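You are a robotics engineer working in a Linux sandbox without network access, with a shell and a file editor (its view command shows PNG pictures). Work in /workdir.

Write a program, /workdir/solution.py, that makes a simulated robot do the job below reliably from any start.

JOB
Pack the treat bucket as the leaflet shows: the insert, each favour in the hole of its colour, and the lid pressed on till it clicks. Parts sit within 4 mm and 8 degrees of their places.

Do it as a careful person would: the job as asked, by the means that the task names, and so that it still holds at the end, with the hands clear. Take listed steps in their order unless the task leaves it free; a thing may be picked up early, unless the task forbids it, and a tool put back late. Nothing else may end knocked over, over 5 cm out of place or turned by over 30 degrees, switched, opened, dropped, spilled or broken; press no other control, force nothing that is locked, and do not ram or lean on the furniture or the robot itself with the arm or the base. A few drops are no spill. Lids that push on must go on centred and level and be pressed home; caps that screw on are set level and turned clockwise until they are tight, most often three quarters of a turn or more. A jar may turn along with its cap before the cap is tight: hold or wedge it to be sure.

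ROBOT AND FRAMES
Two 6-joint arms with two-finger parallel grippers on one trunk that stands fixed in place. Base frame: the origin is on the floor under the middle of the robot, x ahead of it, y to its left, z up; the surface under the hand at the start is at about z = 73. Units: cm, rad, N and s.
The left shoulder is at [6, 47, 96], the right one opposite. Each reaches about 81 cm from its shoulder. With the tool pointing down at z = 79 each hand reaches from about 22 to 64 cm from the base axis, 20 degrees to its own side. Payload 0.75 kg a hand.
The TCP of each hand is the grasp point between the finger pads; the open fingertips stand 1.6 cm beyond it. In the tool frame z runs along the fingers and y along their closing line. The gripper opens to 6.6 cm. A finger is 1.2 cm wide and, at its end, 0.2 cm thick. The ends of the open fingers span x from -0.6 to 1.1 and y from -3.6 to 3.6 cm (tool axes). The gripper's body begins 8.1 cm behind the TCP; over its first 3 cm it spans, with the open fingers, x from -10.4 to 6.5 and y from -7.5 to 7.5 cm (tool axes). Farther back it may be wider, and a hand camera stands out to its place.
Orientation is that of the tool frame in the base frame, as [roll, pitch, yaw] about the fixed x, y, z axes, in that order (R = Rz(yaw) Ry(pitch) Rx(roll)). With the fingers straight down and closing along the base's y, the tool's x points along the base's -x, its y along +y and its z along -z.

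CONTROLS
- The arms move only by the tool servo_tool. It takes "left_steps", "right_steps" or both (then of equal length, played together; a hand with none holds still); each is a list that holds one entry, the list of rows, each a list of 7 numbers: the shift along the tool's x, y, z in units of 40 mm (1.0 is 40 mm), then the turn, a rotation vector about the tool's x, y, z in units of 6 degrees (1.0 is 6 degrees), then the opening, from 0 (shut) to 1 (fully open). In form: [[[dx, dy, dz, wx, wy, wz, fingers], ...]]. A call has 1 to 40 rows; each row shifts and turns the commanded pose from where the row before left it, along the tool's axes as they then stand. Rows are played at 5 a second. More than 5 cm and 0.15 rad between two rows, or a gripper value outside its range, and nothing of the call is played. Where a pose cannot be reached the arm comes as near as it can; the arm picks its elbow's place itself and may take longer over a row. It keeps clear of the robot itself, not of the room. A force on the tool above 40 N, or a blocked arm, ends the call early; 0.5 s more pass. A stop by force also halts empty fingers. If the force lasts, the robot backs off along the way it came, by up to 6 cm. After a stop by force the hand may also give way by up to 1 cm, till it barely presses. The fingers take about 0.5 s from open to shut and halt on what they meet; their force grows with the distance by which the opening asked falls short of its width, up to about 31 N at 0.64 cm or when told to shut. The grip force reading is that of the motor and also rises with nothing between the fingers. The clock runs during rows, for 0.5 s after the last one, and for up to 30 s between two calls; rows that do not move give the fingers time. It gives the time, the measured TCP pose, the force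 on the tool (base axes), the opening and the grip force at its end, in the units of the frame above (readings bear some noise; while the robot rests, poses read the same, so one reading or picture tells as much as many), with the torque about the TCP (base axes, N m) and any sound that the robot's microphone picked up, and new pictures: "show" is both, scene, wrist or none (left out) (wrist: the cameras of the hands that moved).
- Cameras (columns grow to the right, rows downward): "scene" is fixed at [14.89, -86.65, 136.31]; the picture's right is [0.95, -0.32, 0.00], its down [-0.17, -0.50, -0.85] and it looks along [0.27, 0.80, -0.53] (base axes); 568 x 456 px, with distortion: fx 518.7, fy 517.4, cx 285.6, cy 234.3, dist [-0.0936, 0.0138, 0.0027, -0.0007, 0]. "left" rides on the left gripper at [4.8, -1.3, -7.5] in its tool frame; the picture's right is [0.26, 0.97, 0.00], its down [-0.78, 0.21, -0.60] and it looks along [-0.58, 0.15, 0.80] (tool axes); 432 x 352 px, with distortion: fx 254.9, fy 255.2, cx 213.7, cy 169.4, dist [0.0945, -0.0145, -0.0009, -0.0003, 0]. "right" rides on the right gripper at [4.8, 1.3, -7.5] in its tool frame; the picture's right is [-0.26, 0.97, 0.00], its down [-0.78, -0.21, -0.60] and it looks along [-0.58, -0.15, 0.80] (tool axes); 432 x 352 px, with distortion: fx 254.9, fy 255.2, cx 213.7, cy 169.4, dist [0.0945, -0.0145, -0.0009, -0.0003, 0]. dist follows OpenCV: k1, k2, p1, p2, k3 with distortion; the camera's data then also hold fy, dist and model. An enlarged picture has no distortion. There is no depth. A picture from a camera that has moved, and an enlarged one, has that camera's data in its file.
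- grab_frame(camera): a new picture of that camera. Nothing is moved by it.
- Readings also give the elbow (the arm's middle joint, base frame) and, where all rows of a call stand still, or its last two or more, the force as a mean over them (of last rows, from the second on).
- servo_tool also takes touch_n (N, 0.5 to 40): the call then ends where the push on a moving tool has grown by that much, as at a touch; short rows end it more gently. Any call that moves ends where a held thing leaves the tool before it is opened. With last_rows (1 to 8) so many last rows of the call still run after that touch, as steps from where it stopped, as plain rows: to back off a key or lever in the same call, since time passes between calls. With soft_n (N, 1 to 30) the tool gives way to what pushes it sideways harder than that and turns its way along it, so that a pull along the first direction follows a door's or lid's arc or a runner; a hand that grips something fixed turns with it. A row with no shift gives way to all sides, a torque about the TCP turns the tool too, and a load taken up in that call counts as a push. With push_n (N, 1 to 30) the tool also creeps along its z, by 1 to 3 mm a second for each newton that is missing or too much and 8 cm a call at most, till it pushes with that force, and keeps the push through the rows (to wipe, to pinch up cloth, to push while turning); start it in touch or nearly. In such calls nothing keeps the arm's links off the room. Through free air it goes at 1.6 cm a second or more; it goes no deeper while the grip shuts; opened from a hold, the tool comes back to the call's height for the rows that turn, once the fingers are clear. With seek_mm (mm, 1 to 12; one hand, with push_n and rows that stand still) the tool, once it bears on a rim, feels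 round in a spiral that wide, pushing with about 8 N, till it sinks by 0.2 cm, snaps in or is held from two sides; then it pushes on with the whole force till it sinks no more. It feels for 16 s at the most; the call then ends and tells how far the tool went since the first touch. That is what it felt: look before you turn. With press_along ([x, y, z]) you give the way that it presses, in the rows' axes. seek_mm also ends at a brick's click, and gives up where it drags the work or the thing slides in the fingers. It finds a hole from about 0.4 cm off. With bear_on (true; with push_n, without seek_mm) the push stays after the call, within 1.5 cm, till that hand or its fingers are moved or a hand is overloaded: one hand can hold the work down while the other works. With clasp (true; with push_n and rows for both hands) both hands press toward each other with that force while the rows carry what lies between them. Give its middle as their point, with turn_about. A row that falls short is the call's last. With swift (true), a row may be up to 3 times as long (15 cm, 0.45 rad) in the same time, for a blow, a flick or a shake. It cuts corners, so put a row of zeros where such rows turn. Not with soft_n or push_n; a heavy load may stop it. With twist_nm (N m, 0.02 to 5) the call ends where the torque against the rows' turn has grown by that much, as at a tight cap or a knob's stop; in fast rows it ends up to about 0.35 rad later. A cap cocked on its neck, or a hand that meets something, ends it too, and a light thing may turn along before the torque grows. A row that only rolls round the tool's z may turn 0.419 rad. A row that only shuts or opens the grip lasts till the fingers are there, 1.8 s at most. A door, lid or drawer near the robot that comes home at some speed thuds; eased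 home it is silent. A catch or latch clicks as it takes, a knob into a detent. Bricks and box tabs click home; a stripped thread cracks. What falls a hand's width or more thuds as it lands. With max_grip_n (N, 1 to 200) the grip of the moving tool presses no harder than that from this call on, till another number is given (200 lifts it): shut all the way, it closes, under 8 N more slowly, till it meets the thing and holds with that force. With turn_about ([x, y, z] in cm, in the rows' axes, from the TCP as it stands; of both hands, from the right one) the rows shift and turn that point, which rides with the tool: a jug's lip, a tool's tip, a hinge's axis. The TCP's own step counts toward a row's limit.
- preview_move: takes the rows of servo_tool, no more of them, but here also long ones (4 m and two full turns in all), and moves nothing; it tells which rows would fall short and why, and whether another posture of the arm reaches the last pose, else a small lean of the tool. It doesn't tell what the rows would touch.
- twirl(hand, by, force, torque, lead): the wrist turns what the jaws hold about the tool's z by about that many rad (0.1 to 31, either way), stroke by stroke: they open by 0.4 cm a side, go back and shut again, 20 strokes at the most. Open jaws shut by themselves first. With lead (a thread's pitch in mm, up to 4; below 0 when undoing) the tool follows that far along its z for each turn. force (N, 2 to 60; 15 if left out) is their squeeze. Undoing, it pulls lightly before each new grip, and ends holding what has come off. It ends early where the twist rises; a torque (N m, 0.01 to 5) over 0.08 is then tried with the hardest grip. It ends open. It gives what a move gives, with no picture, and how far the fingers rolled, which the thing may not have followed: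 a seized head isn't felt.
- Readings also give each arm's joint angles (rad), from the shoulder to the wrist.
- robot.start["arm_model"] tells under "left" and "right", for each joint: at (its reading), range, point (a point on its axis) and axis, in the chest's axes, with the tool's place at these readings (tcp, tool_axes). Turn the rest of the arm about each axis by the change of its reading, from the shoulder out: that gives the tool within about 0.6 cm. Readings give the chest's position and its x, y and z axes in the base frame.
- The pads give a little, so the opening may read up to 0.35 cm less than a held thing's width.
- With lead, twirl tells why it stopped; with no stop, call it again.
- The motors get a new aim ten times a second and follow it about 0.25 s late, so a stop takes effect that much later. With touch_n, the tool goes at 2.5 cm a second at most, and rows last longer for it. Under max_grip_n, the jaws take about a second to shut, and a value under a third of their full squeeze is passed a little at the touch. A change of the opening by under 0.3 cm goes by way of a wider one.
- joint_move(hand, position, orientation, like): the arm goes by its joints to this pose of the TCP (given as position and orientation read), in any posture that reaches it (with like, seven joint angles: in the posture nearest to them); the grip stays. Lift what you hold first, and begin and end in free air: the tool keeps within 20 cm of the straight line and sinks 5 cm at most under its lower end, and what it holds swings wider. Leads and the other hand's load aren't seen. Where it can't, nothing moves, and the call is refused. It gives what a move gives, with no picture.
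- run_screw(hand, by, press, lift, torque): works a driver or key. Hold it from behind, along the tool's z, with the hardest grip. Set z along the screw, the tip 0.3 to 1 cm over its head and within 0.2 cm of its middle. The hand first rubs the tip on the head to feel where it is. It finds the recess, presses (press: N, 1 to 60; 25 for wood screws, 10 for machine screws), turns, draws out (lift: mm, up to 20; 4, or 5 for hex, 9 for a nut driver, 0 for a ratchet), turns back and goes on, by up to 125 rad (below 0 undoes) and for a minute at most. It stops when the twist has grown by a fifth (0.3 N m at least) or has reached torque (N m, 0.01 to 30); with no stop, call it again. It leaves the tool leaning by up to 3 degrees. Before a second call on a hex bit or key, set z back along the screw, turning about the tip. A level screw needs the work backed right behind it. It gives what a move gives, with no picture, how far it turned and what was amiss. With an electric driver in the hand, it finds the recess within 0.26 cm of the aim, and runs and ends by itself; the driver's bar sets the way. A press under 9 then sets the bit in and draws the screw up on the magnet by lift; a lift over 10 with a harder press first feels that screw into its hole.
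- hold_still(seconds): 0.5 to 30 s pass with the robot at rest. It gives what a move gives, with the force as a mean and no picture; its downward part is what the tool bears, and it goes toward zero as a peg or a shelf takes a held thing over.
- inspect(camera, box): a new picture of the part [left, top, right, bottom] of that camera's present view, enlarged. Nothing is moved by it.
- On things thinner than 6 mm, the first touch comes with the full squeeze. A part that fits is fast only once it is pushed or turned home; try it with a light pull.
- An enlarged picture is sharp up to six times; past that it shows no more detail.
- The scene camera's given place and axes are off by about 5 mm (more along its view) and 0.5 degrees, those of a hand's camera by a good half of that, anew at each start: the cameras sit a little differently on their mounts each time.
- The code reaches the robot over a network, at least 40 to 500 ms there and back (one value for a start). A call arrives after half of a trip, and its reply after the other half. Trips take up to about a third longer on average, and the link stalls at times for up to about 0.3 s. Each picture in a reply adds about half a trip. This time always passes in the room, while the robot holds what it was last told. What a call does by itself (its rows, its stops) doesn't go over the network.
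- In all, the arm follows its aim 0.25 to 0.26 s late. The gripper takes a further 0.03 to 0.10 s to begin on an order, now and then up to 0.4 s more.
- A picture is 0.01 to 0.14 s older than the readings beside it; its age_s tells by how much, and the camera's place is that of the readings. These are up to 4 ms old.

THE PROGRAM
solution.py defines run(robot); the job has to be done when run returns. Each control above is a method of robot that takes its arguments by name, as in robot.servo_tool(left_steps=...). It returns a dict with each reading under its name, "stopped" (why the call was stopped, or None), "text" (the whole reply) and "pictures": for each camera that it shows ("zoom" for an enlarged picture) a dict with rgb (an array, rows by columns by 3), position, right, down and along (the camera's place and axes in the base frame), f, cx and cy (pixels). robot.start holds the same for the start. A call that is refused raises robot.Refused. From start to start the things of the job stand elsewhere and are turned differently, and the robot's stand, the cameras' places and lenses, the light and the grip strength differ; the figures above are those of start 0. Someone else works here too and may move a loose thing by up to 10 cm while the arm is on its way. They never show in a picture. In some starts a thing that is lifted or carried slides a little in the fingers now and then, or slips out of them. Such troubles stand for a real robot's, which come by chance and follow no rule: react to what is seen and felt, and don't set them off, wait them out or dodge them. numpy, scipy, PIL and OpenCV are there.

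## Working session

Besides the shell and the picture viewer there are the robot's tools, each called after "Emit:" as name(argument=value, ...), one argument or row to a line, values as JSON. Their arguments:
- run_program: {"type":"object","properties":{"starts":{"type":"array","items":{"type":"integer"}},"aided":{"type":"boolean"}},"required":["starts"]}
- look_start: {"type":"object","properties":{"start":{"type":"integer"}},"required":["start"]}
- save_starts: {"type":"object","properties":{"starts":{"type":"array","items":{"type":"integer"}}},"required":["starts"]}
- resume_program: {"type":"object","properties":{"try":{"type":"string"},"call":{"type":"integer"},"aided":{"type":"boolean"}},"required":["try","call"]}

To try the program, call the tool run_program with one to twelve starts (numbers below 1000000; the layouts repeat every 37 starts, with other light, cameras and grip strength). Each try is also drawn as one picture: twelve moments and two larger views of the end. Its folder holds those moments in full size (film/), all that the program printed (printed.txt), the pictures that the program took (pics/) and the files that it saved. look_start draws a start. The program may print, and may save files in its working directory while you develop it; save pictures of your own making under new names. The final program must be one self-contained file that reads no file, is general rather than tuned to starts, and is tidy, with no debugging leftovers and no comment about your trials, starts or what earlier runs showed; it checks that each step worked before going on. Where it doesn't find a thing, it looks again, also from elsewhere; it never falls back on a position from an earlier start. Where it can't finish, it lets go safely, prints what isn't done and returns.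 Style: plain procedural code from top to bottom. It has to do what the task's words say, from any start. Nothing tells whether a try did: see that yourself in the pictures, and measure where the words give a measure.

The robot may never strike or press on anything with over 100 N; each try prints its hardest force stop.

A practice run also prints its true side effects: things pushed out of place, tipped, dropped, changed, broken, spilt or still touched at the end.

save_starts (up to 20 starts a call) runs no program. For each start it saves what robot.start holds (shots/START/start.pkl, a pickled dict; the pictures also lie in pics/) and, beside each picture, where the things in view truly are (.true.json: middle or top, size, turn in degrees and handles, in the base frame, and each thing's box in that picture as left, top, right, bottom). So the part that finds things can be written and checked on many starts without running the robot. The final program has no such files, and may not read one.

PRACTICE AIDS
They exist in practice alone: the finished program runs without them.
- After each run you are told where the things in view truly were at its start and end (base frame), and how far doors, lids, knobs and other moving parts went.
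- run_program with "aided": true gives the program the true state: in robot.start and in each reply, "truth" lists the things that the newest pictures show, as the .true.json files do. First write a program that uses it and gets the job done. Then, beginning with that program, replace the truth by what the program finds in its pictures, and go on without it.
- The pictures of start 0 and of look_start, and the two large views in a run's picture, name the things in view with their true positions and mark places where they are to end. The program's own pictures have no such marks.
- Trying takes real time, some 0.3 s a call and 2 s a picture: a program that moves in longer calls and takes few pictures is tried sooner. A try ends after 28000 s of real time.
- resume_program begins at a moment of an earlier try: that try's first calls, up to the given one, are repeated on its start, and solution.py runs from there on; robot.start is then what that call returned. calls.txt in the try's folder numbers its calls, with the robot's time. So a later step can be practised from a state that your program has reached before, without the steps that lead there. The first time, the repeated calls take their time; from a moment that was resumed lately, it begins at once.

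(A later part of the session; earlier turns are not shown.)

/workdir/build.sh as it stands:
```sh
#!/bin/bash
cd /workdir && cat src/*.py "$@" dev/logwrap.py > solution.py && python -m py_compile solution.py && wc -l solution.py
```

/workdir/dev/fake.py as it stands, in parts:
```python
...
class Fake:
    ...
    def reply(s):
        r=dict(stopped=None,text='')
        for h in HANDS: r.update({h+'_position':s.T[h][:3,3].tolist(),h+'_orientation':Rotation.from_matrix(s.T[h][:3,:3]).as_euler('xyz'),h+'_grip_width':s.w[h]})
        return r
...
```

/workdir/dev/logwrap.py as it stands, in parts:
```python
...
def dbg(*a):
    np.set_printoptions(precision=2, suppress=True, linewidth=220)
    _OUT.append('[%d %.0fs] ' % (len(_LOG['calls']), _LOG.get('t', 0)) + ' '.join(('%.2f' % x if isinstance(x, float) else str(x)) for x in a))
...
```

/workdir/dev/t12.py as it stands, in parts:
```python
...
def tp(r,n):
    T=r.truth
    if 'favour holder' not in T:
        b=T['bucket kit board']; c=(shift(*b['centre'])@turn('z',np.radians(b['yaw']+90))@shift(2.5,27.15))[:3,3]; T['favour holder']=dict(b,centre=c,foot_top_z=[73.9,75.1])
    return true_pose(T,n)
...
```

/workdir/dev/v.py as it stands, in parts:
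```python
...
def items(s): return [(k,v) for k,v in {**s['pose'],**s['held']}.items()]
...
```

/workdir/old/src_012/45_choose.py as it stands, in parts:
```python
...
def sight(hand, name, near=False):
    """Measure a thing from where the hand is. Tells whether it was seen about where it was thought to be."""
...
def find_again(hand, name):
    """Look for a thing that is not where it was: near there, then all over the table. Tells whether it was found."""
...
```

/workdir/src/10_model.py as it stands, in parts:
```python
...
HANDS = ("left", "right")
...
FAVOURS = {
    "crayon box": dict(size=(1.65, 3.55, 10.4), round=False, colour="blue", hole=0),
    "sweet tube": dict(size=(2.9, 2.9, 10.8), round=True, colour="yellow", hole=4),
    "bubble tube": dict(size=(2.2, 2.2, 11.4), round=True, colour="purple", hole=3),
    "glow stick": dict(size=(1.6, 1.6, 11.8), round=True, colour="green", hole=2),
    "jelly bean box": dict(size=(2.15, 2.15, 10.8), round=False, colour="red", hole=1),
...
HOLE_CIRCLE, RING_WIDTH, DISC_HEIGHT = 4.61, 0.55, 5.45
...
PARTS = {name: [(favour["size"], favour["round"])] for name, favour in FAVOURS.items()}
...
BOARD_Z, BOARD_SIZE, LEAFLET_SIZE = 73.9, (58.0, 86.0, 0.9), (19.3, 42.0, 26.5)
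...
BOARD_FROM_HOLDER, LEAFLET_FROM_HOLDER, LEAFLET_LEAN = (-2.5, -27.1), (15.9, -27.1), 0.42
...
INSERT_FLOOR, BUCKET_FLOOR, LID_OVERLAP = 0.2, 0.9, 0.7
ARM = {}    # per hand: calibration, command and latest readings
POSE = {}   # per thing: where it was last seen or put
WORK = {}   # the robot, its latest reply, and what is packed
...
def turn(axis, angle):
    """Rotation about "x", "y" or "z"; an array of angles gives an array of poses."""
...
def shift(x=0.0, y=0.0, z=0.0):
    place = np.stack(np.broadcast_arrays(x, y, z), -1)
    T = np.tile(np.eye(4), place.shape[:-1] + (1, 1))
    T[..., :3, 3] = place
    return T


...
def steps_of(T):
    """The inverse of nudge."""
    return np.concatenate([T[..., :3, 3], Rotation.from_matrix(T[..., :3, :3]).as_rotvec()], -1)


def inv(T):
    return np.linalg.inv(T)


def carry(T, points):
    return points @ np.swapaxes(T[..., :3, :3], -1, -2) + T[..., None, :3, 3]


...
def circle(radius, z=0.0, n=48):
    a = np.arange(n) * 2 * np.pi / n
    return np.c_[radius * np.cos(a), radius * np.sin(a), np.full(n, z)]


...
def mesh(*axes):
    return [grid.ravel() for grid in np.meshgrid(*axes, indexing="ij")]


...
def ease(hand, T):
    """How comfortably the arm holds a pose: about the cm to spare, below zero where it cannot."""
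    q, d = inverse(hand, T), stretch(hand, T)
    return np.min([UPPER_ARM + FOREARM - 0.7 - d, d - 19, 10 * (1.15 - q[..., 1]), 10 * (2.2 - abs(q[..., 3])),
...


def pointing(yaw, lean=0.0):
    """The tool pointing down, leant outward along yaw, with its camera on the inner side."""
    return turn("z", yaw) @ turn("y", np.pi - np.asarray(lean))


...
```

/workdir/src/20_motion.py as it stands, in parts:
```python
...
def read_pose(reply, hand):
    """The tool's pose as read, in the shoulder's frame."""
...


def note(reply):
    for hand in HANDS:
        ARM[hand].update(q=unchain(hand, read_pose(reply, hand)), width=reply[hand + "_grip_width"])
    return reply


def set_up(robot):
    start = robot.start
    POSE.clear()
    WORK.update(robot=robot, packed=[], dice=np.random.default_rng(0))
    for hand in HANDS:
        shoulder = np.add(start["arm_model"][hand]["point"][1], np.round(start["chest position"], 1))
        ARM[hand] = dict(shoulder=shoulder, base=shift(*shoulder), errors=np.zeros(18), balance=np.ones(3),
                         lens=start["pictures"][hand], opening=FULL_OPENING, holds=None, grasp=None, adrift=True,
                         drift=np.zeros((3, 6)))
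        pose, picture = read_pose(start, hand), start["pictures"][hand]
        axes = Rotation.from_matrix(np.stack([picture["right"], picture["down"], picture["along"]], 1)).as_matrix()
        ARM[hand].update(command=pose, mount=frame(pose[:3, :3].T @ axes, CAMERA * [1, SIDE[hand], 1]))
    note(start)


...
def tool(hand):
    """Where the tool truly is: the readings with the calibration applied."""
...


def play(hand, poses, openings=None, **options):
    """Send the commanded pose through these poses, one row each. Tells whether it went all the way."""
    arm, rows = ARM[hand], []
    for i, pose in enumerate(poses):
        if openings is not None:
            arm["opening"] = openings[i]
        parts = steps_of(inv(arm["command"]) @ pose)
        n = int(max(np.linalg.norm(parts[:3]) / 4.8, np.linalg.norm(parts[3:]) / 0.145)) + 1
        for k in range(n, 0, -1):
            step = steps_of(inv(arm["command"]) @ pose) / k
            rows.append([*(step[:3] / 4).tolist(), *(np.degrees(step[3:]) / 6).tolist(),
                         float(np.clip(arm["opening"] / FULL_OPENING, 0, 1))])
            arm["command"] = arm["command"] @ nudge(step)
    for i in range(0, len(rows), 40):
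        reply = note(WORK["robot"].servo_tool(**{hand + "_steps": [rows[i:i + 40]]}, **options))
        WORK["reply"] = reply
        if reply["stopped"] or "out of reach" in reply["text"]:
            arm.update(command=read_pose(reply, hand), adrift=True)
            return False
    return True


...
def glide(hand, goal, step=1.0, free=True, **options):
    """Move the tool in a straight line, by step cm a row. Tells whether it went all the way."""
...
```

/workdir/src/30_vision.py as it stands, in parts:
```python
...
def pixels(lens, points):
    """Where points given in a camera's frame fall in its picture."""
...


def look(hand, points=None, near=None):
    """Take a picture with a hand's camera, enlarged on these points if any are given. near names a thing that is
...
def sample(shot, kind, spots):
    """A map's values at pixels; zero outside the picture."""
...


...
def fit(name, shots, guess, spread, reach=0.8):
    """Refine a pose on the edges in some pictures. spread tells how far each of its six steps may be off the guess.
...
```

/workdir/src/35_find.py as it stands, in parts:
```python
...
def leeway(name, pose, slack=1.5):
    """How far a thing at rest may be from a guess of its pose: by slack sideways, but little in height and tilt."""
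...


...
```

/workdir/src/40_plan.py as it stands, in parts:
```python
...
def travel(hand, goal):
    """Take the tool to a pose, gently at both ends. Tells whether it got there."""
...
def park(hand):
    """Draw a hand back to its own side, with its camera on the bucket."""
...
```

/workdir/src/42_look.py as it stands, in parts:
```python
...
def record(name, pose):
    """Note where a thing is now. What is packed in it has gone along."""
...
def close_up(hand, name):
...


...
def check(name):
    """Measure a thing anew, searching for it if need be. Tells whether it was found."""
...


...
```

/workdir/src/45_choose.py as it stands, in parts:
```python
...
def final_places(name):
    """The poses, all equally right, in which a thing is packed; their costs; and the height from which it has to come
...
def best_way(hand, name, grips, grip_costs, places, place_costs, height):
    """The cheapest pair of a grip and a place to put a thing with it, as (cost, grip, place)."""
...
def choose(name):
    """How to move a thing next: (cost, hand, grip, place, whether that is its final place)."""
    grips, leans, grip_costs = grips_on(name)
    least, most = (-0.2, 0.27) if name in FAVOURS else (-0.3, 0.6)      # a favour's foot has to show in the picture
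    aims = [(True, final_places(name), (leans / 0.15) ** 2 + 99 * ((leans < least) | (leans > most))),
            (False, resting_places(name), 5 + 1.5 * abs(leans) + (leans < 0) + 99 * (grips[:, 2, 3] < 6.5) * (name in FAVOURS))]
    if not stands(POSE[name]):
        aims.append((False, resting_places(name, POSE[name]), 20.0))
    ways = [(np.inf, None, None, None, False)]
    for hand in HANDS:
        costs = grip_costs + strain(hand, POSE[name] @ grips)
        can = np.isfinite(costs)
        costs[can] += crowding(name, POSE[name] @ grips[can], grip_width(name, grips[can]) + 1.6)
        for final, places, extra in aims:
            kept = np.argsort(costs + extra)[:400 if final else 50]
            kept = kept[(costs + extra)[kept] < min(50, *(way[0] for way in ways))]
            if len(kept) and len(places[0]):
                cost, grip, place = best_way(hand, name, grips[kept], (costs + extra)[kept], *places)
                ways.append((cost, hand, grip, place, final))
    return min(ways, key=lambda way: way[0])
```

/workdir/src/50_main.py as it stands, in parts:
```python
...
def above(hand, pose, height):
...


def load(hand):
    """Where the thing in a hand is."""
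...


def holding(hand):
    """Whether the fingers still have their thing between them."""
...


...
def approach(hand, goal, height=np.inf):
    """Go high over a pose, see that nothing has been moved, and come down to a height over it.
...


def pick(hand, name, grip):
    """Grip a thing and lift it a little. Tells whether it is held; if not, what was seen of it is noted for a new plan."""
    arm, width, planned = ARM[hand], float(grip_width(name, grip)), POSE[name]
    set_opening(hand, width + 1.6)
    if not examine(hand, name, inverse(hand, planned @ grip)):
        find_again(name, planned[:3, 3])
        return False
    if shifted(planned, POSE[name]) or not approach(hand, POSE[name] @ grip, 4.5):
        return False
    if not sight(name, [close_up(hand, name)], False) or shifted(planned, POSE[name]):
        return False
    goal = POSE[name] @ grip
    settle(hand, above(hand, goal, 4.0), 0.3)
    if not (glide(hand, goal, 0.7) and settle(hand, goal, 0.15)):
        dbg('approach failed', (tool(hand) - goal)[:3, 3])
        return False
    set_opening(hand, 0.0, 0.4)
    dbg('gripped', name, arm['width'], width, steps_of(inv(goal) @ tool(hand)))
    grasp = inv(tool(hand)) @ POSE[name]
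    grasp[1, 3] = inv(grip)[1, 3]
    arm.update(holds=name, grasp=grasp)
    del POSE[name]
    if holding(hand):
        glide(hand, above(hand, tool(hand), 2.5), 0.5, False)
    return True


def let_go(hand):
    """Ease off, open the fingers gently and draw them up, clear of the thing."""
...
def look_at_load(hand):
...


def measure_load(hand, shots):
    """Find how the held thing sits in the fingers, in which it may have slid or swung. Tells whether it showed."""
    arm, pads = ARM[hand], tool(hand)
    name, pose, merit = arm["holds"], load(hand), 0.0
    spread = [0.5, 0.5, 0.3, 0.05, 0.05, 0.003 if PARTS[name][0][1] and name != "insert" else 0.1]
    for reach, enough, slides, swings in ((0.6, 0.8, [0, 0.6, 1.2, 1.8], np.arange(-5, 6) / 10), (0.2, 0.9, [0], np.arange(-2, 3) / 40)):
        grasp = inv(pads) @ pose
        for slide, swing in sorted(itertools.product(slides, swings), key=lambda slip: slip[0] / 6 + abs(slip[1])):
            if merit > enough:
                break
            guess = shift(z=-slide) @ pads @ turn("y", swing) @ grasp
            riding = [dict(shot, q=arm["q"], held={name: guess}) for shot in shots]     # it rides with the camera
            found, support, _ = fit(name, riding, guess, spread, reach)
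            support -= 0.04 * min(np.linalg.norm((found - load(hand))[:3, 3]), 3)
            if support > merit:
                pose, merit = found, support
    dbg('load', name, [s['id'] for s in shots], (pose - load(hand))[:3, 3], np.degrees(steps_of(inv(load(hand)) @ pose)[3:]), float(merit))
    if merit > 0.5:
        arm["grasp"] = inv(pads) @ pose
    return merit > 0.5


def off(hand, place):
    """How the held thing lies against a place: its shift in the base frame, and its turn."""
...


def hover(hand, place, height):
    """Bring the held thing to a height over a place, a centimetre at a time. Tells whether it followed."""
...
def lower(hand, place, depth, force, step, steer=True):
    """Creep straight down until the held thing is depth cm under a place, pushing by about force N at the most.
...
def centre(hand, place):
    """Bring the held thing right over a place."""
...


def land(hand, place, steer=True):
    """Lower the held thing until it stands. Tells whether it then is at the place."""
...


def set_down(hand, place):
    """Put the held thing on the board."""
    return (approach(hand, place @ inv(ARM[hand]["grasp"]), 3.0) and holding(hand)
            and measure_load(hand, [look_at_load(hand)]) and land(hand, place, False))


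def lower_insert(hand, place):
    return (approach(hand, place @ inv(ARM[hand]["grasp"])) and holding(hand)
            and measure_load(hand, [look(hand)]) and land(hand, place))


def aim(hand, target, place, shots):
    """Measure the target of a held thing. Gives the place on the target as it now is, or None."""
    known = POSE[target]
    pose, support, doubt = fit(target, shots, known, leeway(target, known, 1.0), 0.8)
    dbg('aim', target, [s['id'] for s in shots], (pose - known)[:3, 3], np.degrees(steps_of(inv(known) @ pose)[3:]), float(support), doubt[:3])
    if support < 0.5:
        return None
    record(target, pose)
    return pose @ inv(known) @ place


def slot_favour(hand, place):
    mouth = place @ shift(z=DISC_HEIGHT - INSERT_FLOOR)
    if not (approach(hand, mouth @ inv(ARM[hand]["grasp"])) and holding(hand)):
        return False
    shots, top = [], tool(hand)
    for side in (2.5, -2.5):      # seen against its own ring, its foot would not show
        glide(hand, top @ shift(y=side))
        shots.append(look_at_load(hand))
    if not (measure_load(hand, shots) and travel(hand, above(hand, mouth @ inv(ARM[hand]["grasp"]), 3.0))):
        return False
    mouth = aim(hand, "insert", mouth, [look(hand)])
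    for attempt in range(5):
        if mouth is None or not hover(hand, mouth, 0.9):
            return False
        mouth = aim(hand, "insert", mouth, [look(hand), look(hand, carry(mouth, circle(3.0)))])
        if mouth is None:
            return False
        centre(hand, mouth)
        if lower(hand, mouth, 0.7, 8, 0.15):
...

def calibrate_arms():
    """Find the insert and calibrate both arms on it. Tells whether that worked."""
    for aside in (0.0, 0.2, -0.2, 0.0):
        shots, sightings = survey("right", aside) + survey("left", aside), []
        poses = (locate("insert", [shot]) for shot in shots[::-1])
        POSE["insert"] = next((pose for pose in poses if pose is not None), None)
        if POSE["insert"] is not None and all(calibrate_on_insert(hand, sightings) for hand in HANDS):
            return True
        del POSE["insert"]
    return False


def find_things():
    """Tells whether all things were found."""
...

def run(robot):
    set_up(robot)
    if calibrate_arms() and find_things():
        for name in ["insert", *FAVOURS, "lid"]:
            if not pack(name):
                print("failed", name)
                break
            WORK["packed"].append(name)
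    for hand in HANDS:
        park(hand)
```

```bash
cd /workdir && export OMP_NUM_THREADS=1; python - <<'EOF'
p='src/50_main.py'; s=open(p).read()
s=s.replace('''    if merit > 0.5:
        arm["grasp"] = inv(pads) @ pose
    return merit > 0.5''','''    if merit > 0.55:
        arm["grasp"] = inv(pads) @ pose
    return merit > 0.55''')
a=s.index('def set_down'); b=s.index('def calibrate_arms')
s=s[:a]+'''def set_down(hand, place):
    """Put the held thing on the board. Tells whether it rests there."""
    if not (approach(hand, place @ inv(ARM[hand]["grasp"]), 3.0) and holding(hand)):
        return False
    measure_load(hand, [look_at_load(hand)])
    return land(hand, place, False)


def lower_insert(hand, place):
    """Lower the insert to the bucket's floor. Tells whether it got there."""
    return (approach(hand, place @ inv(ARM[hand]["grasp"])) and holding(hand)
            and measure_load(hand, [look(hand)]) and land(hand, place))


def aim(hand, target, place, shots):
    """Measure the target of a held thing. Gives the place on the target as it now is, or None."""
    known = POSE[target]
    pose, support, doubt = fit(target, shots, known, leeway(target, known, 1.0), 0.8)
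    dbg('aim', target, [s['id'] for s in shots], (pose - known)[:3, 3], np.degrees(steps_of(inv(known) @ pose)[3:]), float(support), doubt[:3])
    if support < 0.5:
        return None
    record(target, pose)
    return pose @ inv(known) @ place


def feel_for_hole(hand, mouth):
    """Try a favour in its hole, each time where the hole most likely is after the misses so far.
    Gives the place where it went in, or None."""
    spots = np.stack(mesh(*[np.linspace(-0.5, 0.5, 21)] * 2), 1)
    belief = np.exp(-np.sum(spots ** 2, 1) / 0.06)
    chances = np.exp(-np.sum((spots[:, None] - spots) ** 2, 2) / 0.025)
    for _ in range(6):
        spot = shift(*spots[np.argmax(chances @ belief)]) @ mouth
        centre(hand, spot)
        if lower(hand, spot, 0.7, 6, 0.15):
            return spot
        belief *= 1 - 0.9 * np.exp(-np.sum((spots - off(hand, mouth)[:2]) ** 2, 1) / 0.025)
        dbg('BLOCKED', (spot - mouth)[:2, 3], off(hand, mouth)[:3], look(hand, carry(mouth, circle(3.0)))['id'])
        if not hover(hand, mouth, 0.7):
            break
    return None


def slot_favour(hand, place):
    """Put the held favour into its hole. Tells whether it got to the bottom."""
    mouth = place @ shift(z=DISC_HEIGHT - INSERT_FLOOR)
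    if not (approach(hand, mouth @ inv(ARM[hand]["grasp"])) and holding(hand)):
        return False
    shots, top = [], tool(hand)
    for side in (2.5, -2.5):      # seen against its own ring, its foot would not show
        glide(hand, top @ shift(y=side))
        shots.append(look_at_load(hand))
    if not (measure_load(hand, shots) and travel(hand, above(hand, mouth @ inv(ARM[hand]["grasp"]), 3.0))):
        return False
    mouth = aim(hand, "insert", mouth, [look(hand)])
    if mouth is None or not hover(hand, mouth, 0.9):
        return False
    mouth = aim(hand, "insert", mouth, [look(hand), look(hand, carry(mouth, circle(3.0)))])
    entry = None if mouth is None else feel_for_hole(hand, mouth)
    return entry is not None and land(hand, entry @ shift(z=INSERT_FLOOR - DISC_HEIGHT))


def press_lid(hand, place):
    """Set the lid on the bucket and press it home. Tells whether it clicked."""
    if not (approach(hand, place @ inv(ARM[hand]["grasp"])) and holding(hand)):
        return False
    for height in (2.0, 1.2):
        shots = [look(hand)]
        place = aim(hand, "bucket", place, shots)
        if place is None or not (measure_load(hand, shots) and hover(hand, place, height)):
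            return False
    centre(hand, place)
    WORK["clicked"] = False
    lower(hand, place, 0.6, 5, 0.15)
    for force in (15, 22, 30):
        play(hand, [ARM[hand]["command"]] * 8, push_n=force, press_along=(-tool(hand)[2, :3]).tolist())
        ARM[hand].update(command=read_pose(WORK["reply"], hand), adrift=True)
        dbg('press', force, off(hand, place)[:3], np.degrees(off(hand, place)[3:]), WORK['reply'].get('heard'))
        if WORK["clicked"]:
            break
    return WORK["clicked"]


def put(hand, place, final):
    """Put the held thing at a place; if that fails, at its final place or on the board as things then are.
    Tells whether it was put at its final place."""
    arm = ARM[hand]
    name = arm["holds"]
    for attempt in range(8):
        if not holding(hand):
            dbg('DROPPED', name, arm['width'], load(hand)[:3, 3])
            WORK["lost"], arm["holds"] = load(hand)[:3, 3], None
            return False
        if attempt:
            final = final and attempt < 4 and check("bucket")
            place = best_way(hand, name, inv(arm["grasp"])[None], [0], *(final_places if final else resting_places)(name))[2]
        method = dict(insert=lower_insert, lid=press_lid).get(name, slot_favour) if final else set_down
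        if place is not None and method(hand, place):
            let_go(hand)
            return final
        dbg('PUT FAILED', ARM[hand]['width'])
    lower(hand, load(hand), load(hand)[2, 3] - BOARD_Z + 0.5, 4, 0.4, False)
    let_go(hand)
    return False


def at_its_place(name):
    """Whether a thing is where it is to be packed."""
    places, middle = final_places(name)[0], shift(z=PARTS[name][-1][0][2] / 2)
    misses = steps_of(inv(places @ middle) @ POSE[name] @ middle)
    miss = misses[np.argmin(np.linalg.norm(misses[:, 3:], axis=1))]
    dbg('at its place', name, miss[:3], np.degrees(miss[3:]))
    return np.linalg.norm(miss[:3]) < 0.8 and np.linalg.norm(miss[3:5]) < 0.12


def pack(name):
    """Take a thing to its place, by way of the board if need be. Tells whether it was seen there."""
    for _ in range(10):
        if name not in POSE and not find_again(name, WORK["lost"]):
            return False
        cost, hand, grip, place, final = choose(name)
        dbg('CHOOSE', name, float(cost), hand, final, None if hand is None else (place[:3, 3], round(float(np.degrees(np.arctan2(-grip[2, 0], -grip[2, 2]))))))
        if hand is None:
            return False
        if (pick(hand, name, grip) and put(hand, place, final)
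                and (sight(name, [close_up(hand, name)], False) or check(name)) and at_its_place(name)):
            return True
    return False


'''+s[b:]
s=s.replace('''        find_again(name, planned[:3, 3])
        return False
    if shifted''','''        WORK["lost"] = POSE.pop(name)[:3, 3]
        return False
    if shifted''')
a=s.index('def run(robot)')
s=s[:a]+'''def pack_all():
    """Pack in the leaflet's order; a favour that cannot be packed yet is tried again after the others."""
    for names in (["insert"], list(FAVOURS), ["lid"]):
        for name in names * 2:
            if name not in WORK["packed"] and pack(name):
                WORK["packed"].append(name)
        if not set(names) <= set(WORK["packed"]):
            return


def run(robot):
    set_up(robot)
    if calibrate_arms() and find_things():
        pack_all()
    for hand in HANDS:
        park(hand)
    missing = [name for name in ["insert", *FAVOURS, "lid"] if name not in WORK["packed"]]
    if missing:
        print("Not packed:", ", ".join(missing))
'''
open(p,'w').write(s)
p='src/20_motion.py'; s=open(p).read()
s=s.replace('''width=reply[hand + "_grip_width"])
    return reply''','''width=reply[hand + "_grip_width"])
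    WORK["clicked"] |= any(sound in str(reply.get("heard")) for sound in ("snap", "click"))
    WORK["reply"] = reply
    return reply''')
s=s.replace('''        WORK["reply"] = reply
        if reply["stopped"]''','''        if reply["stopped"]''')
s=s.replace('packed=[], dice','packed=[], clicked=False, dice')
open(p,'w').write(s)
p='src/45_choose.py'; s=open(p).read()
s=s.replace('(-0.2, 0.27)','(-0.2, 0.1)')
open(p,'w').write(s)
EOF
./build.sh; ls shots | tr '\n' ' '; (python dev/t12.py $(seq 0 18) > out/p0.txt 2>&1 & python dev/t12.py $(seq 19 36) > out/p1.txt 2>&1; wait); cat out/p0.txt out/p1.txt
```

```text
1483 solution.py
0 1 10 11 12 13 14 15 16 17 18 19 2 20 21 22 23 24 25 26 27 28 29 3 30 31 32 33 34 35 36 4 5 6 7 8 9 0 |ins l0:7 R0:0 |cra l25:6 R-10:2 |swe l0:6 R0:2 |bub l25:6 R0:1 |glo l0:6 R0:0 |jel l15:6 R0:2 |lid R0:2 1038 14s
1 |ins l0:7 R5:0 |cra l0:6 R5:3 |swe l5:6 R0:2 |bub l20:6 R0:1 |glo l0:5 R0:0 |jel l10:6 R0:2 |lid R0:2 971 15s
2 |ins R-5:1 |cra l15:6 R-10:2 |swe l90:10 R0:2 |bub r25:6 R5:1 |glo l10:6 R0:0 |jel l35:8 R0:2 |lid R0:2 905 10s
3 |ins r35:8 R0:0 |cra l30:7 R-10:2 |swe l0:6 R0:2 |bub l25:6 R0:1 |glo l0:5 R-5:1 |jel l15:6 R5:2 |lid R0:2 1007 14s
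4 |ins R0:0 |cra l10:6 R-10:2 |swe l0:6 R5:2 |bub r30:6 R0:1 |glo l0:6 R0:0 |jel l35:7 R0:2 |lid R0:2 836 11s
5 |ins R10:2 |cra l0:6 R-10:2 |swe l10:6 R0:2 |bub l25:6 R0:1 |glo l0:6 R0:0 |jel l15:6 R0:2 |lid R0:2 935 12s
6 |ins R-5:1 |cra l0:6 R-10:2 |swe l40:8 R0:2 |bub r25:6 R5:1 |glo l10:6 R0:0 |jel l40:8 R0:2 |lid R0:2 906 10s
7 |ins R15:4 |cra l5:6 R-10:2 |swe R-10:4 |bub r25:6 R0:1 |glo l0:6 R0:0 |jel l15:6 R0:2 |lid R0:2 746 10s
8 |ins l0:7 R0:0 |cra l30:7 R-10:2 |swe l75:10 R0:2 |bub l25:6 R0:1 |glo l0:6 R0:0 |jel l15:6 R0:2 |lid R0:2 1021 11s
9 |ins R10:1 |cra l10:6 R-10:2 |swe l0:5 R5:2 |bub l25:6 R0:1 |glo l0:5 R0:0 |jel l20:6 R0:2 |lid R0:2 902 11s
10 |ins R0:0 |cra l20:6 R-10:2 |swe l0:6 R0:2 |bub R-10:3 |glo l0:6 R0:0 |jel l25:6 R0:2 |lid R0:2 861 9s
11 |ins R15:5 |cra r15:11 R-10:2 |swe l20:6 R0:2 |bub l25:6 R0:1 |glo l0:6 R0:0 |jel l15:6 R0:2 |lid R0:2 899 12s
12 |ins R15:5 |cra l0:6 R-10:2 |swe l0:6 R0:2 |bub l25:7 R0:1 |glo l0:6 R0:0 |jel l20:6 R0:2 |lid R0:2 966 14s
13 |ins R10:2 |cra l0:6 R-10:2 |swe l35:7 R0:2 |bub l35:7 R0:1 |glo l5:6 R5:0 |jel l30:7 R0:2 |lid R0:2 932 10s
14 |ins R0:0 |cra l60:9 R-10:2 |swe l15:6 R0:2 |bub r25:6 R0:1 |glo l10:6 R0:0 |jel l35:8 R0:2 |lid R0:2 909 9s
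15 |ins R10:2 |cra l0:6 R-5:3 |swe l75:10 R0:2 |bub r25:6 R0:1 |glo l0:5 R0:0 |jel l15:6 R0:2 |lid R0:2 933 11s
16 |ins R10:1 |cra l0:6 R-5:3 |swe l0:5 R0:2 |bub r25:6 R0:1 |glo l0:6 R0:0 |jel l15:6 R0:2 |lid R0:2 873 13s
17 |ins L-10:3 |cra l0:7 R-5:4 |swe L5:5 |bub L5:2 |glo L-10:5 |jel l0:7 R0:2 |lid R0:2 679 6s
18 |ins R10:3 |cra l0:6 R-10:2 |swe l35:7 R0:2 |bub l25:6 R0:1 |glo l0:5 R0:0 |jel l15:6 R0:2 |lid R0:2 957 10s
19 |ins l0:8 R10:1 |cra l0:6 R-10:2 |swe l30:6 R0:2 |bub l35:8 R0:1 |glo l10:6 R-10:2 |jel l40:7 R5:4 |lid R0:2 1007 11s
20 |ins l0:6 R0:0 |cra l0:6 R-10:2 |swe R-10:5 |bub l25:6 R0:1 |glo l0:5 R0:0 |jel l15:6 R0:2 |lid R0:2 934 11s
21 |ins R-10:3 |cra l5:6 R-10:2 |swe l15:6 R0:2 |bub R0:1 |glo l0:6 R0:0 |jel R5:4 |lid R-5:2 749 9s
22 |ins R10:3 |cra l0:6 R-10:2 |swe l0:5 R0:2 |bub l20:6 R0:1 |glo l0:5 R0:0 |jel l10:6 R0:2 |lid R0:2 971 19s
23 |ins l0:7 R5:0 |cra l0:6 R-10:3 |swe l0:6 R0:2 |bub l30:6 R0:1 |glo l0:6 R-10:2 |jel l20:6 r0:6 r0:5 r0:5 |lid R5:2 1064 16s
24 |ins l0:6 R0:0 |cra l5:6 R-10:2 |swe l0:6 R0:2 |bub l25:6 R0:1 |glo l0:5 R0:0 |jel l15:6 R0:2 |lid R0:2 1022 13s
25 |ins R-5:1 |cra l0:6 R-10:2 |swe l0:6 R0:2 |bub r25:6 R0:1 |glo l10:6 R0:0 |jel l40:8 R0:2 |lid R0:2 934 10s
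26 |ins l0:8 R10:2 |cra l35:7 R-10:2 |swe l10:6 R0:2 |bub l20:6 R0:1 |glo l0:6 R0:0 |jel l10:6 R0:2 |lid R0:2 996 12s
27 |ins L-5:1 |cra l90:15 L-10:3 |swe l75:12 R0:3 |bub l0:8 R5:1 |glo L-10:3 |jel L0:2 |lid R0:2 856 6s
28 |ins r60:11 R0:0 |cra R-10:3 |swe R0:2 |bub r35:7 R0:1 |glo l0:6 R0:0 |jel l15:6 R0:2 |lid R0:2 816 10s
29 |ins l0:7 R5:0 |cra l5:6 R-5:3 |swe l0:6 R0:2 |bub l10:6 R0:1 |glo l0:6 R0:0 |jel l0:6 R5:4 |lid R0:2 1020 19s
30 |ins R0:0 |cra l0:6 R-10:2 |swe l0:6 R0:2 |bub R-10:2 |glo l5:6 R0:0 |jel r35:7 R0:2 |lid R0:2 795 14s
31 |ins l0:8 R0:0 |cra l0:6 R-10:2 |swe R0:2 |bub l35:7 R0:1 |glo l0:6 R5:0 |jel l25:6 R0:2 |lid R0:2 906 12s
32 |ins R0:0 |cra l0:6 R-10:2 |swe l0:5 R0:2 |bub l25:6 R0:1 |glo l0:6 R0:0 |jel l15:6 R0:2 |lid R0:2 950 11s
33 |ins l0:6 R0:0 |cra l5:6 R-10:2 |swe l0:5 R0:2 |bub R-10:3 |glo l0:5 R5:0 |jel l0:6 R0:2 |lid R0:2 949 11s
34 |ins L15:5 |cra L-5:5 |swe l0:6 R0:2 |bub l5:6 R0:1 |glo l0:6 R0:0 |jel l0:6 R0:2 |lid R0:2 833 10s
35 |ins l0:7 R5:0 |cra l0:6 R-10:2 |swe l10:6 R0:2 |bub l25:6 R0:1 |glo l0:6 R0:0 |jel l20:6 R0:2 |lid R0:2 993 12s
36 |ins l0:8 R5:1 |cra l0:6 R-10:2 |swe l50:14 R0:2 |bub l35:7 R5:2 |glo l5:6 R-10:2 |jel l30:7 R0:2 |lid R0:2 1029 9s
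```

```bash
cd /workdir && export OMP_NUM_THREADS=1; cat > dev/t21.py <<'EOF'
from t12 import *
for n in range(37):
  r=Fake(n)
  for f in glob.glob(f'shots/{n}/pics/*.true.json'):
    for t in json.load(open(f))['things']: r.truth.setdefault(t['name'],t)
  set_up(r); b=tp(r,'bucket')[:3,3]
  print(n,b[:2],['%.0f'%np.linalg.norm((ARM[h]['shoulder']-b)[:2]) for h in HANDS],end=' ; ' if n%3<2 else '\n')
print(ARM['right']['shoulder'])
h='right'
for lean in (-10,-5,0,5,10,15,20):
    rs=np.arange(40,75,0.25); P=shift(*ARM[h]['shoulder'][:2],0)@turn('z',0.8)@shift(rs,0,74.9+10.8-1.3+6.45)@pointing(0,np.radians(lean))
    print(lean,rs[ease(h,P)>0].max())
EOF
python dev/t21.py
```

```text
0 [ 38.1 -13.7] ['69', '46'] ; 1 [ 39.1 -12. ] ['68', '48'] ; 2 [ 43.1 -18.9] ['76', '47']
3 [43.7 -9.4] ['68', '53'] ; 4 [ 45.7 -19.5] ['77', '48'] ; 5 [ 39.  -14.5] ['70', '46']
6 [ 44.  -19.5] ['77', '47'] ; 7 [ 38.8 -17.9] ['73', '44'] ; 8 [ 35.  -15.3] ['69', '43']
9 [ 40.1 -16.5] ['72', '46'] ; 10 [ 40.5 -25. ] ['80', '41'] ; 11 [ 41.2 -13.4] ['70', '49']
12 [ 37.8 -13.4] ['68', '46'] ; 13 [ 47.6 -16.6] ['76', '52'] ; 14 [ 42.8 -22.7] ['79', '44']
15 [ 36.3 -16.9] ['71', '43'] ; 16 [ 37.3 -17.6] ['72', '43'] ; 17 [37.9 -4.4] ['60', '53']
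18 [ 39.5 -13.8] ['69', '47'] ; 19 [ 48.3 -11.9] ['73', '55'] ; 20 [ 41.9 -12.2] ['69', '50']
21 [ 41.1 -24.5] ['80', '42'] ; 22 [ 41.  -12.2] ['69', '49'] ; 23 [ 48.6 -10. ] ['71', '56']
24 [ 41.8 -12.6] ['70', '50'] ; 25 [ 46.  -24.1] ['82', '46'] ; 26 [ 43.1 -10. ] ['68', '52']
27 [33.4 -3.6] ['58', '51'] ; 28 [ 34.2 -13.3] ['67', '44'] ; 29 [44.7 -9.1] ['68', '54']
30 [ 40.3 -22.4] ['77', '42'] ; 31 [ 41.6 -13.5] ['70', '49'] ; 32 [ 34.9 -15.4] ['69', '43']
33 [ 27.7 -17.7] ['68', '36'] ; 34 [38.6 -6.7] ['63', '52'] ; 35 [ 41.6 -12.1] ['69', '50']
36 [ 47.2 -11.4] ['71', '54'] ; [  6. -47.  96.]
-10 54.5
-5 56.25
0 58.0
5 59.75
10 61.5
15 63.25
20 65.0
```

```bash
cd /workdir && ls start0/pics pics out | head -60; python - <<'EOF'
import json
d=json.load(open('/workdir/shots/0/pics/000_scene.true.json'))
print({k:v for k,v in d.items() if k!='things'})
for t in d['things']: print(t)
EOF
```

```text
out:
a.png
a.txt
b.txt
body.pkl
cal.pkl
fit1.pkl
fit1b.pkl
geo.pkl
m.png
m2.png
m3.png
ov0.png
ov12.png
ov18.png
ov6.png
p0.txt
p1.txt
p2.txt
rect.png

pics:

start0/pics:
000_left.json
000_left.png
000_right.json
000_right.png
000_scene.json
000_scene.png
{'time_s': 0.0}
{'name': 'treat bucket', 'centre': [38.1, -13.7, 81.1], 'size': [17.4, 17.4, 14.4], 'yaw': -103.0, 'tilt': 0, 'foot_top_z': [73.9, 88.3], 'box': [223, 212, 321, 323]}
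{'name': 'card insert', 'centre': [38.7, 13.1, 79.9], 'size': [14.8, 14.8, 12.0], 'yaw': 176.0, 'tilt': 0, 'foot_top_z': [73.9, 85.9], 'box': [205, 182, 271, 244]}
{'name': 'bubble tube', 'centre': [51.7, 2.7, 79.8], 'size': [2.2, 2.2, 11.4], 'yaw': -91.0, 'tilt': 0, 'foot_top_z': [74.1, 85.5], 'box': [303, 194, 314, 223]}
{'name': 'sweet tube', 'centre': [43.9, 27.4, 79.3], 'size': [2.9, 2.9, 10.8], 'yaw': -140.0, 'tilt': 0, 'foot_top_z': [73.9, 84.7], 'box': [237, 159, 250, 201]}
{'name': 'crayon box', 'centre': [59.3, 13.8, 79.1], 'size': [3.6, 1.7, 10.4], 'yaw': -108.0, 'tilt': 0, 'foot_top_z': [73.9, 84.3], 'box': [315, 173, 326, 218]}
{'name': 'jelly bean box', 'centre': [51.8, 8.5, 79.5], 'size': [2.2, 2.2, 10.8], 'yaw': -91.0, 'tilt': 0, 'foot_top_z': [74.1, 84.9], 'box': [293, 185, 306, 217]}
{'name': 'glow stick', 'centre': [52.0, 20.1, 80.0], 'size': [1.6, 1.6, 11.8], 'yaw': -91.0, 'tilt': 0, 'foot_top_z': [74.1, 85.9], 'box': [279, 162, 286, 205]}
{'name': 'bucket lid', 'centre': [43.1, -36.6, 75.8], 'size': [18.2, 18.2, 3.7], 'yaw': 103.0, 'tilt': 0, 'foot_top_z': [73.9, 77.6], 'box': [292, 334, 406, 424]}
{'name': 'bucket kit board', 'centre': [49.0, -12.5, 73.4], 'size': [86.0, 58.0, 0.9], 'yaw': -91.0, 'tilt': 0, 'foot_top_z': [73.0, 73.9], 'box': [152, 178, 586, 476]}
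{'name': 'winding peg', 'centre': [46.5, 62.2, 76.1], 'size': [1.8, 1.8, 5.7], 'yaw': -90.0, 'tilt': 0, 'foot_top_z': [73.3, 79.0], 'box': [219, 133, 224, 142]}
{'name': 'winding peg', 'centre': [46.5, 57.8, 76.1], 'size': [1.8, 1.8, 5.7], 'yaw': -90.0, 'tilt': 0, 'foot_top_z': [73.3, 79.0], 'box': [221, 138, 227, 149]}
{'name': 'leaflet', 'centre': [67.3, -12.8, 87.2], 'size': [42.0, 19.3, 26.5], 'yaw': -91.0, 'tilt': 0, 'foot_top_z': [73.9, 100.4], 'box': [324, 111, 522, 344]}
{'name': 'favour holder', 'centre': [51.9, 14.6, 74.5], 'size': [28.7, 7.0, 1.2], 'yaw': -91.0, 'tilt': 0, 'foot_top_z': [73.9, 75.1], 'box': [259, 186, 327, 247]}
```

View /workdir/runs/014_start11/film.png

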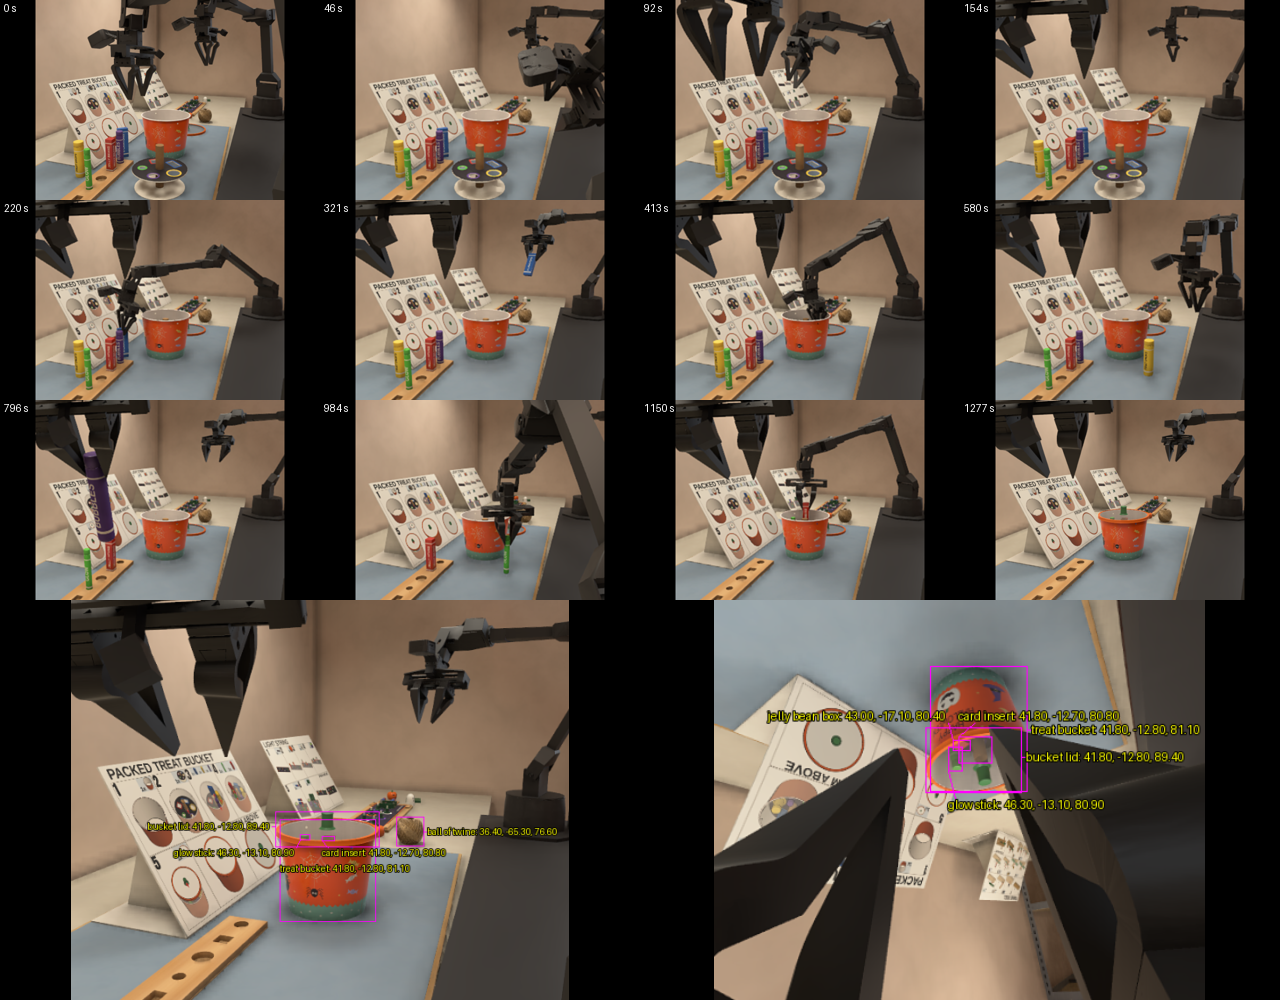

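View /workdir/out/rect.png

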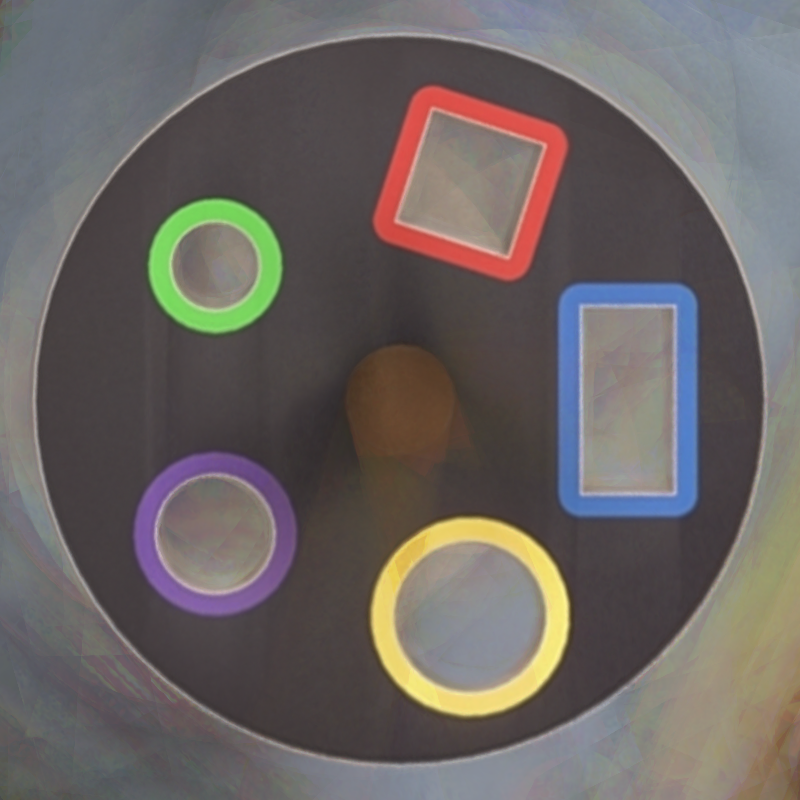

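View /workdir/start0/pics/000_scene.png

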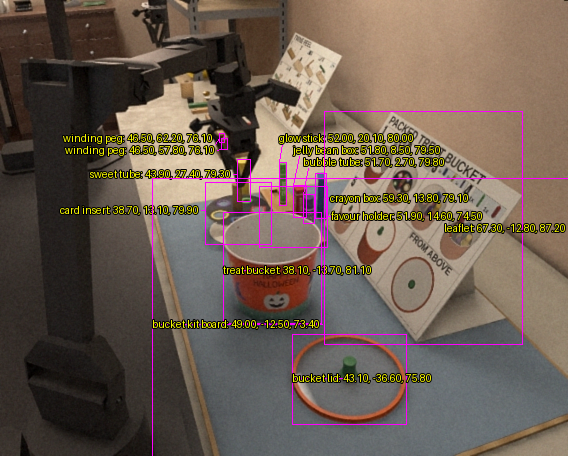

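```bash
cd /workdir && ls runs; ls runs/001_*/pics runs/002_*/pics | head -50; cat dev/exp1.py
```

```text
003_start11
004_start11
005_start11
006_start42
006_start5
006_start9
007_start11
008_start5
009_start14
009_start17
009_start2
009_start21
009_start27
009_start28
009_start31
009_start36
009_start6
009_start8
010_start0
010_start5
010_start9
011_start0
011_start3
011_start5
011_start9
012_start0
012_start14
012_start2
012_start27
012_start5
012_start9
013_start0
014_start11
014_start14
014_start2
014_start27
014_start36
014_start5
def run(robot):
    init(robot); rng=np.random.default_rng(1)
    T={t['name']:t for t in robot.start['truth']}
    log=[]
    c=np.array(T['card insert']['centre']); c[2]=79.5
    ring=circle(c,7.4)
    for h,o in (('left','right'),('right','left')):
        s=shoulder(o); goto(robot,o,[30,s[1]*0.9,108],tool(0))
        n=0
        while n<22:
            az=np.arctan2(*(c-shoulder(h))[[1,0]])
            R=rz(az+rng.uniform(-0.5,0.5))@ry(np.pi-rng.uniform(-0.1,0.7))@rz(rng.uniform(-1.8,1.8))
            t,C=cam_in_tool(h)
            d=np.array([rng.uniform(-0.2,0.2),rng.uniform(-0.35,0.0),1]); d*=rng.uniform(24,40)/np.linalg.norm(d)
            p=c-R@(C@d+t)
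            q=ik(h,p,R)
            if q is None or p[2]<95 or p[0]<18 or p[0]>48 or q[2]<0.55 or not 0.5<q[4]<2.0 or abs(q[5])>2.6: continue
            n+=1
            r=goto(robot,h,p,R,hold=3)
            pm,Rm=pose(r,h)
            print(h,'err',pm-p,np.degrees(Rot.from_matrix(Rm@R.T).as_rotvec()),'dq',1000*(joints(r,h)-q),'fk',fk(h,joints(r,h))[0]-pm)
            z=robot.inspect(camera=h,box=box_around(rawproj(h,pm,Rm,ring),25))
            log.append(dict(h=h,r={k:v for k,v in r.items() if k!='pictures'},cmd=(p,R),pic=z['pictures']['zoom']))
    pickle.dump(dict(log=log,truth=T,start=robot.start),open('log.pkl','wb'))ls: cannot access 'runs/001_*/pics': No such file or directory
ls: cannot access 'runs/002_*/pics': No such file or directory
```

```bash
cd /workdir && export OMP_NUM_THREADS=1; cat > dev/t22.py <<'EOF'
from rl import *
L=load('014_start11'); S=L['shots']; H=S[-1]['pose']['holder']
# leaflet plane
F=H@shift(*LEAFLET_FROM_HOLDER)@shift(-LEAFLET_SIZE[0]/2)@turn('y',LEAFLET_LEAN)
u,v=np.meshgrid(np.linspace(22,-22,1320),np.linspace(30,-1,930)); P=carry(F,np.c_[0*u.ravel(),u.ravel(),v.ravel()])
best=[]
for i,s in enumerate(S):
    sp=pixels(s,carry(inv(s['eye']),P[::997])); o=sample(s,'open',sp).mean()
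    hull=cv2.contourArea(cv2.convexHull(np.clip(sp,0,432).astype(np.float32)))
    best.append((o**3*hull,i))
best.sort(reverse=True); print(best[:4]); ims=[]
for _,i in best[:2]:
    s=S[i]; sp=pixels(s,carry(inv(s['eye']),P)).reshape(930,1320,2).astype(np.float32)
    ims.append(cv2.resize(cv2.remap(s['rgb'][...,::-1].copy(),sp,None,cv2.INTER_CUBIC),None,fx=.75,fy=.75))
cv2.imwrite('/workdir/out/a.png',np.vstack(ims))
EOF
python dev/t22.py
```

```text
[(np.float32(34002.016), 116), (np.float32(33722.383), 21), (np.float32(33708.414), 151), (np.float32(33584.08), 167)]
```

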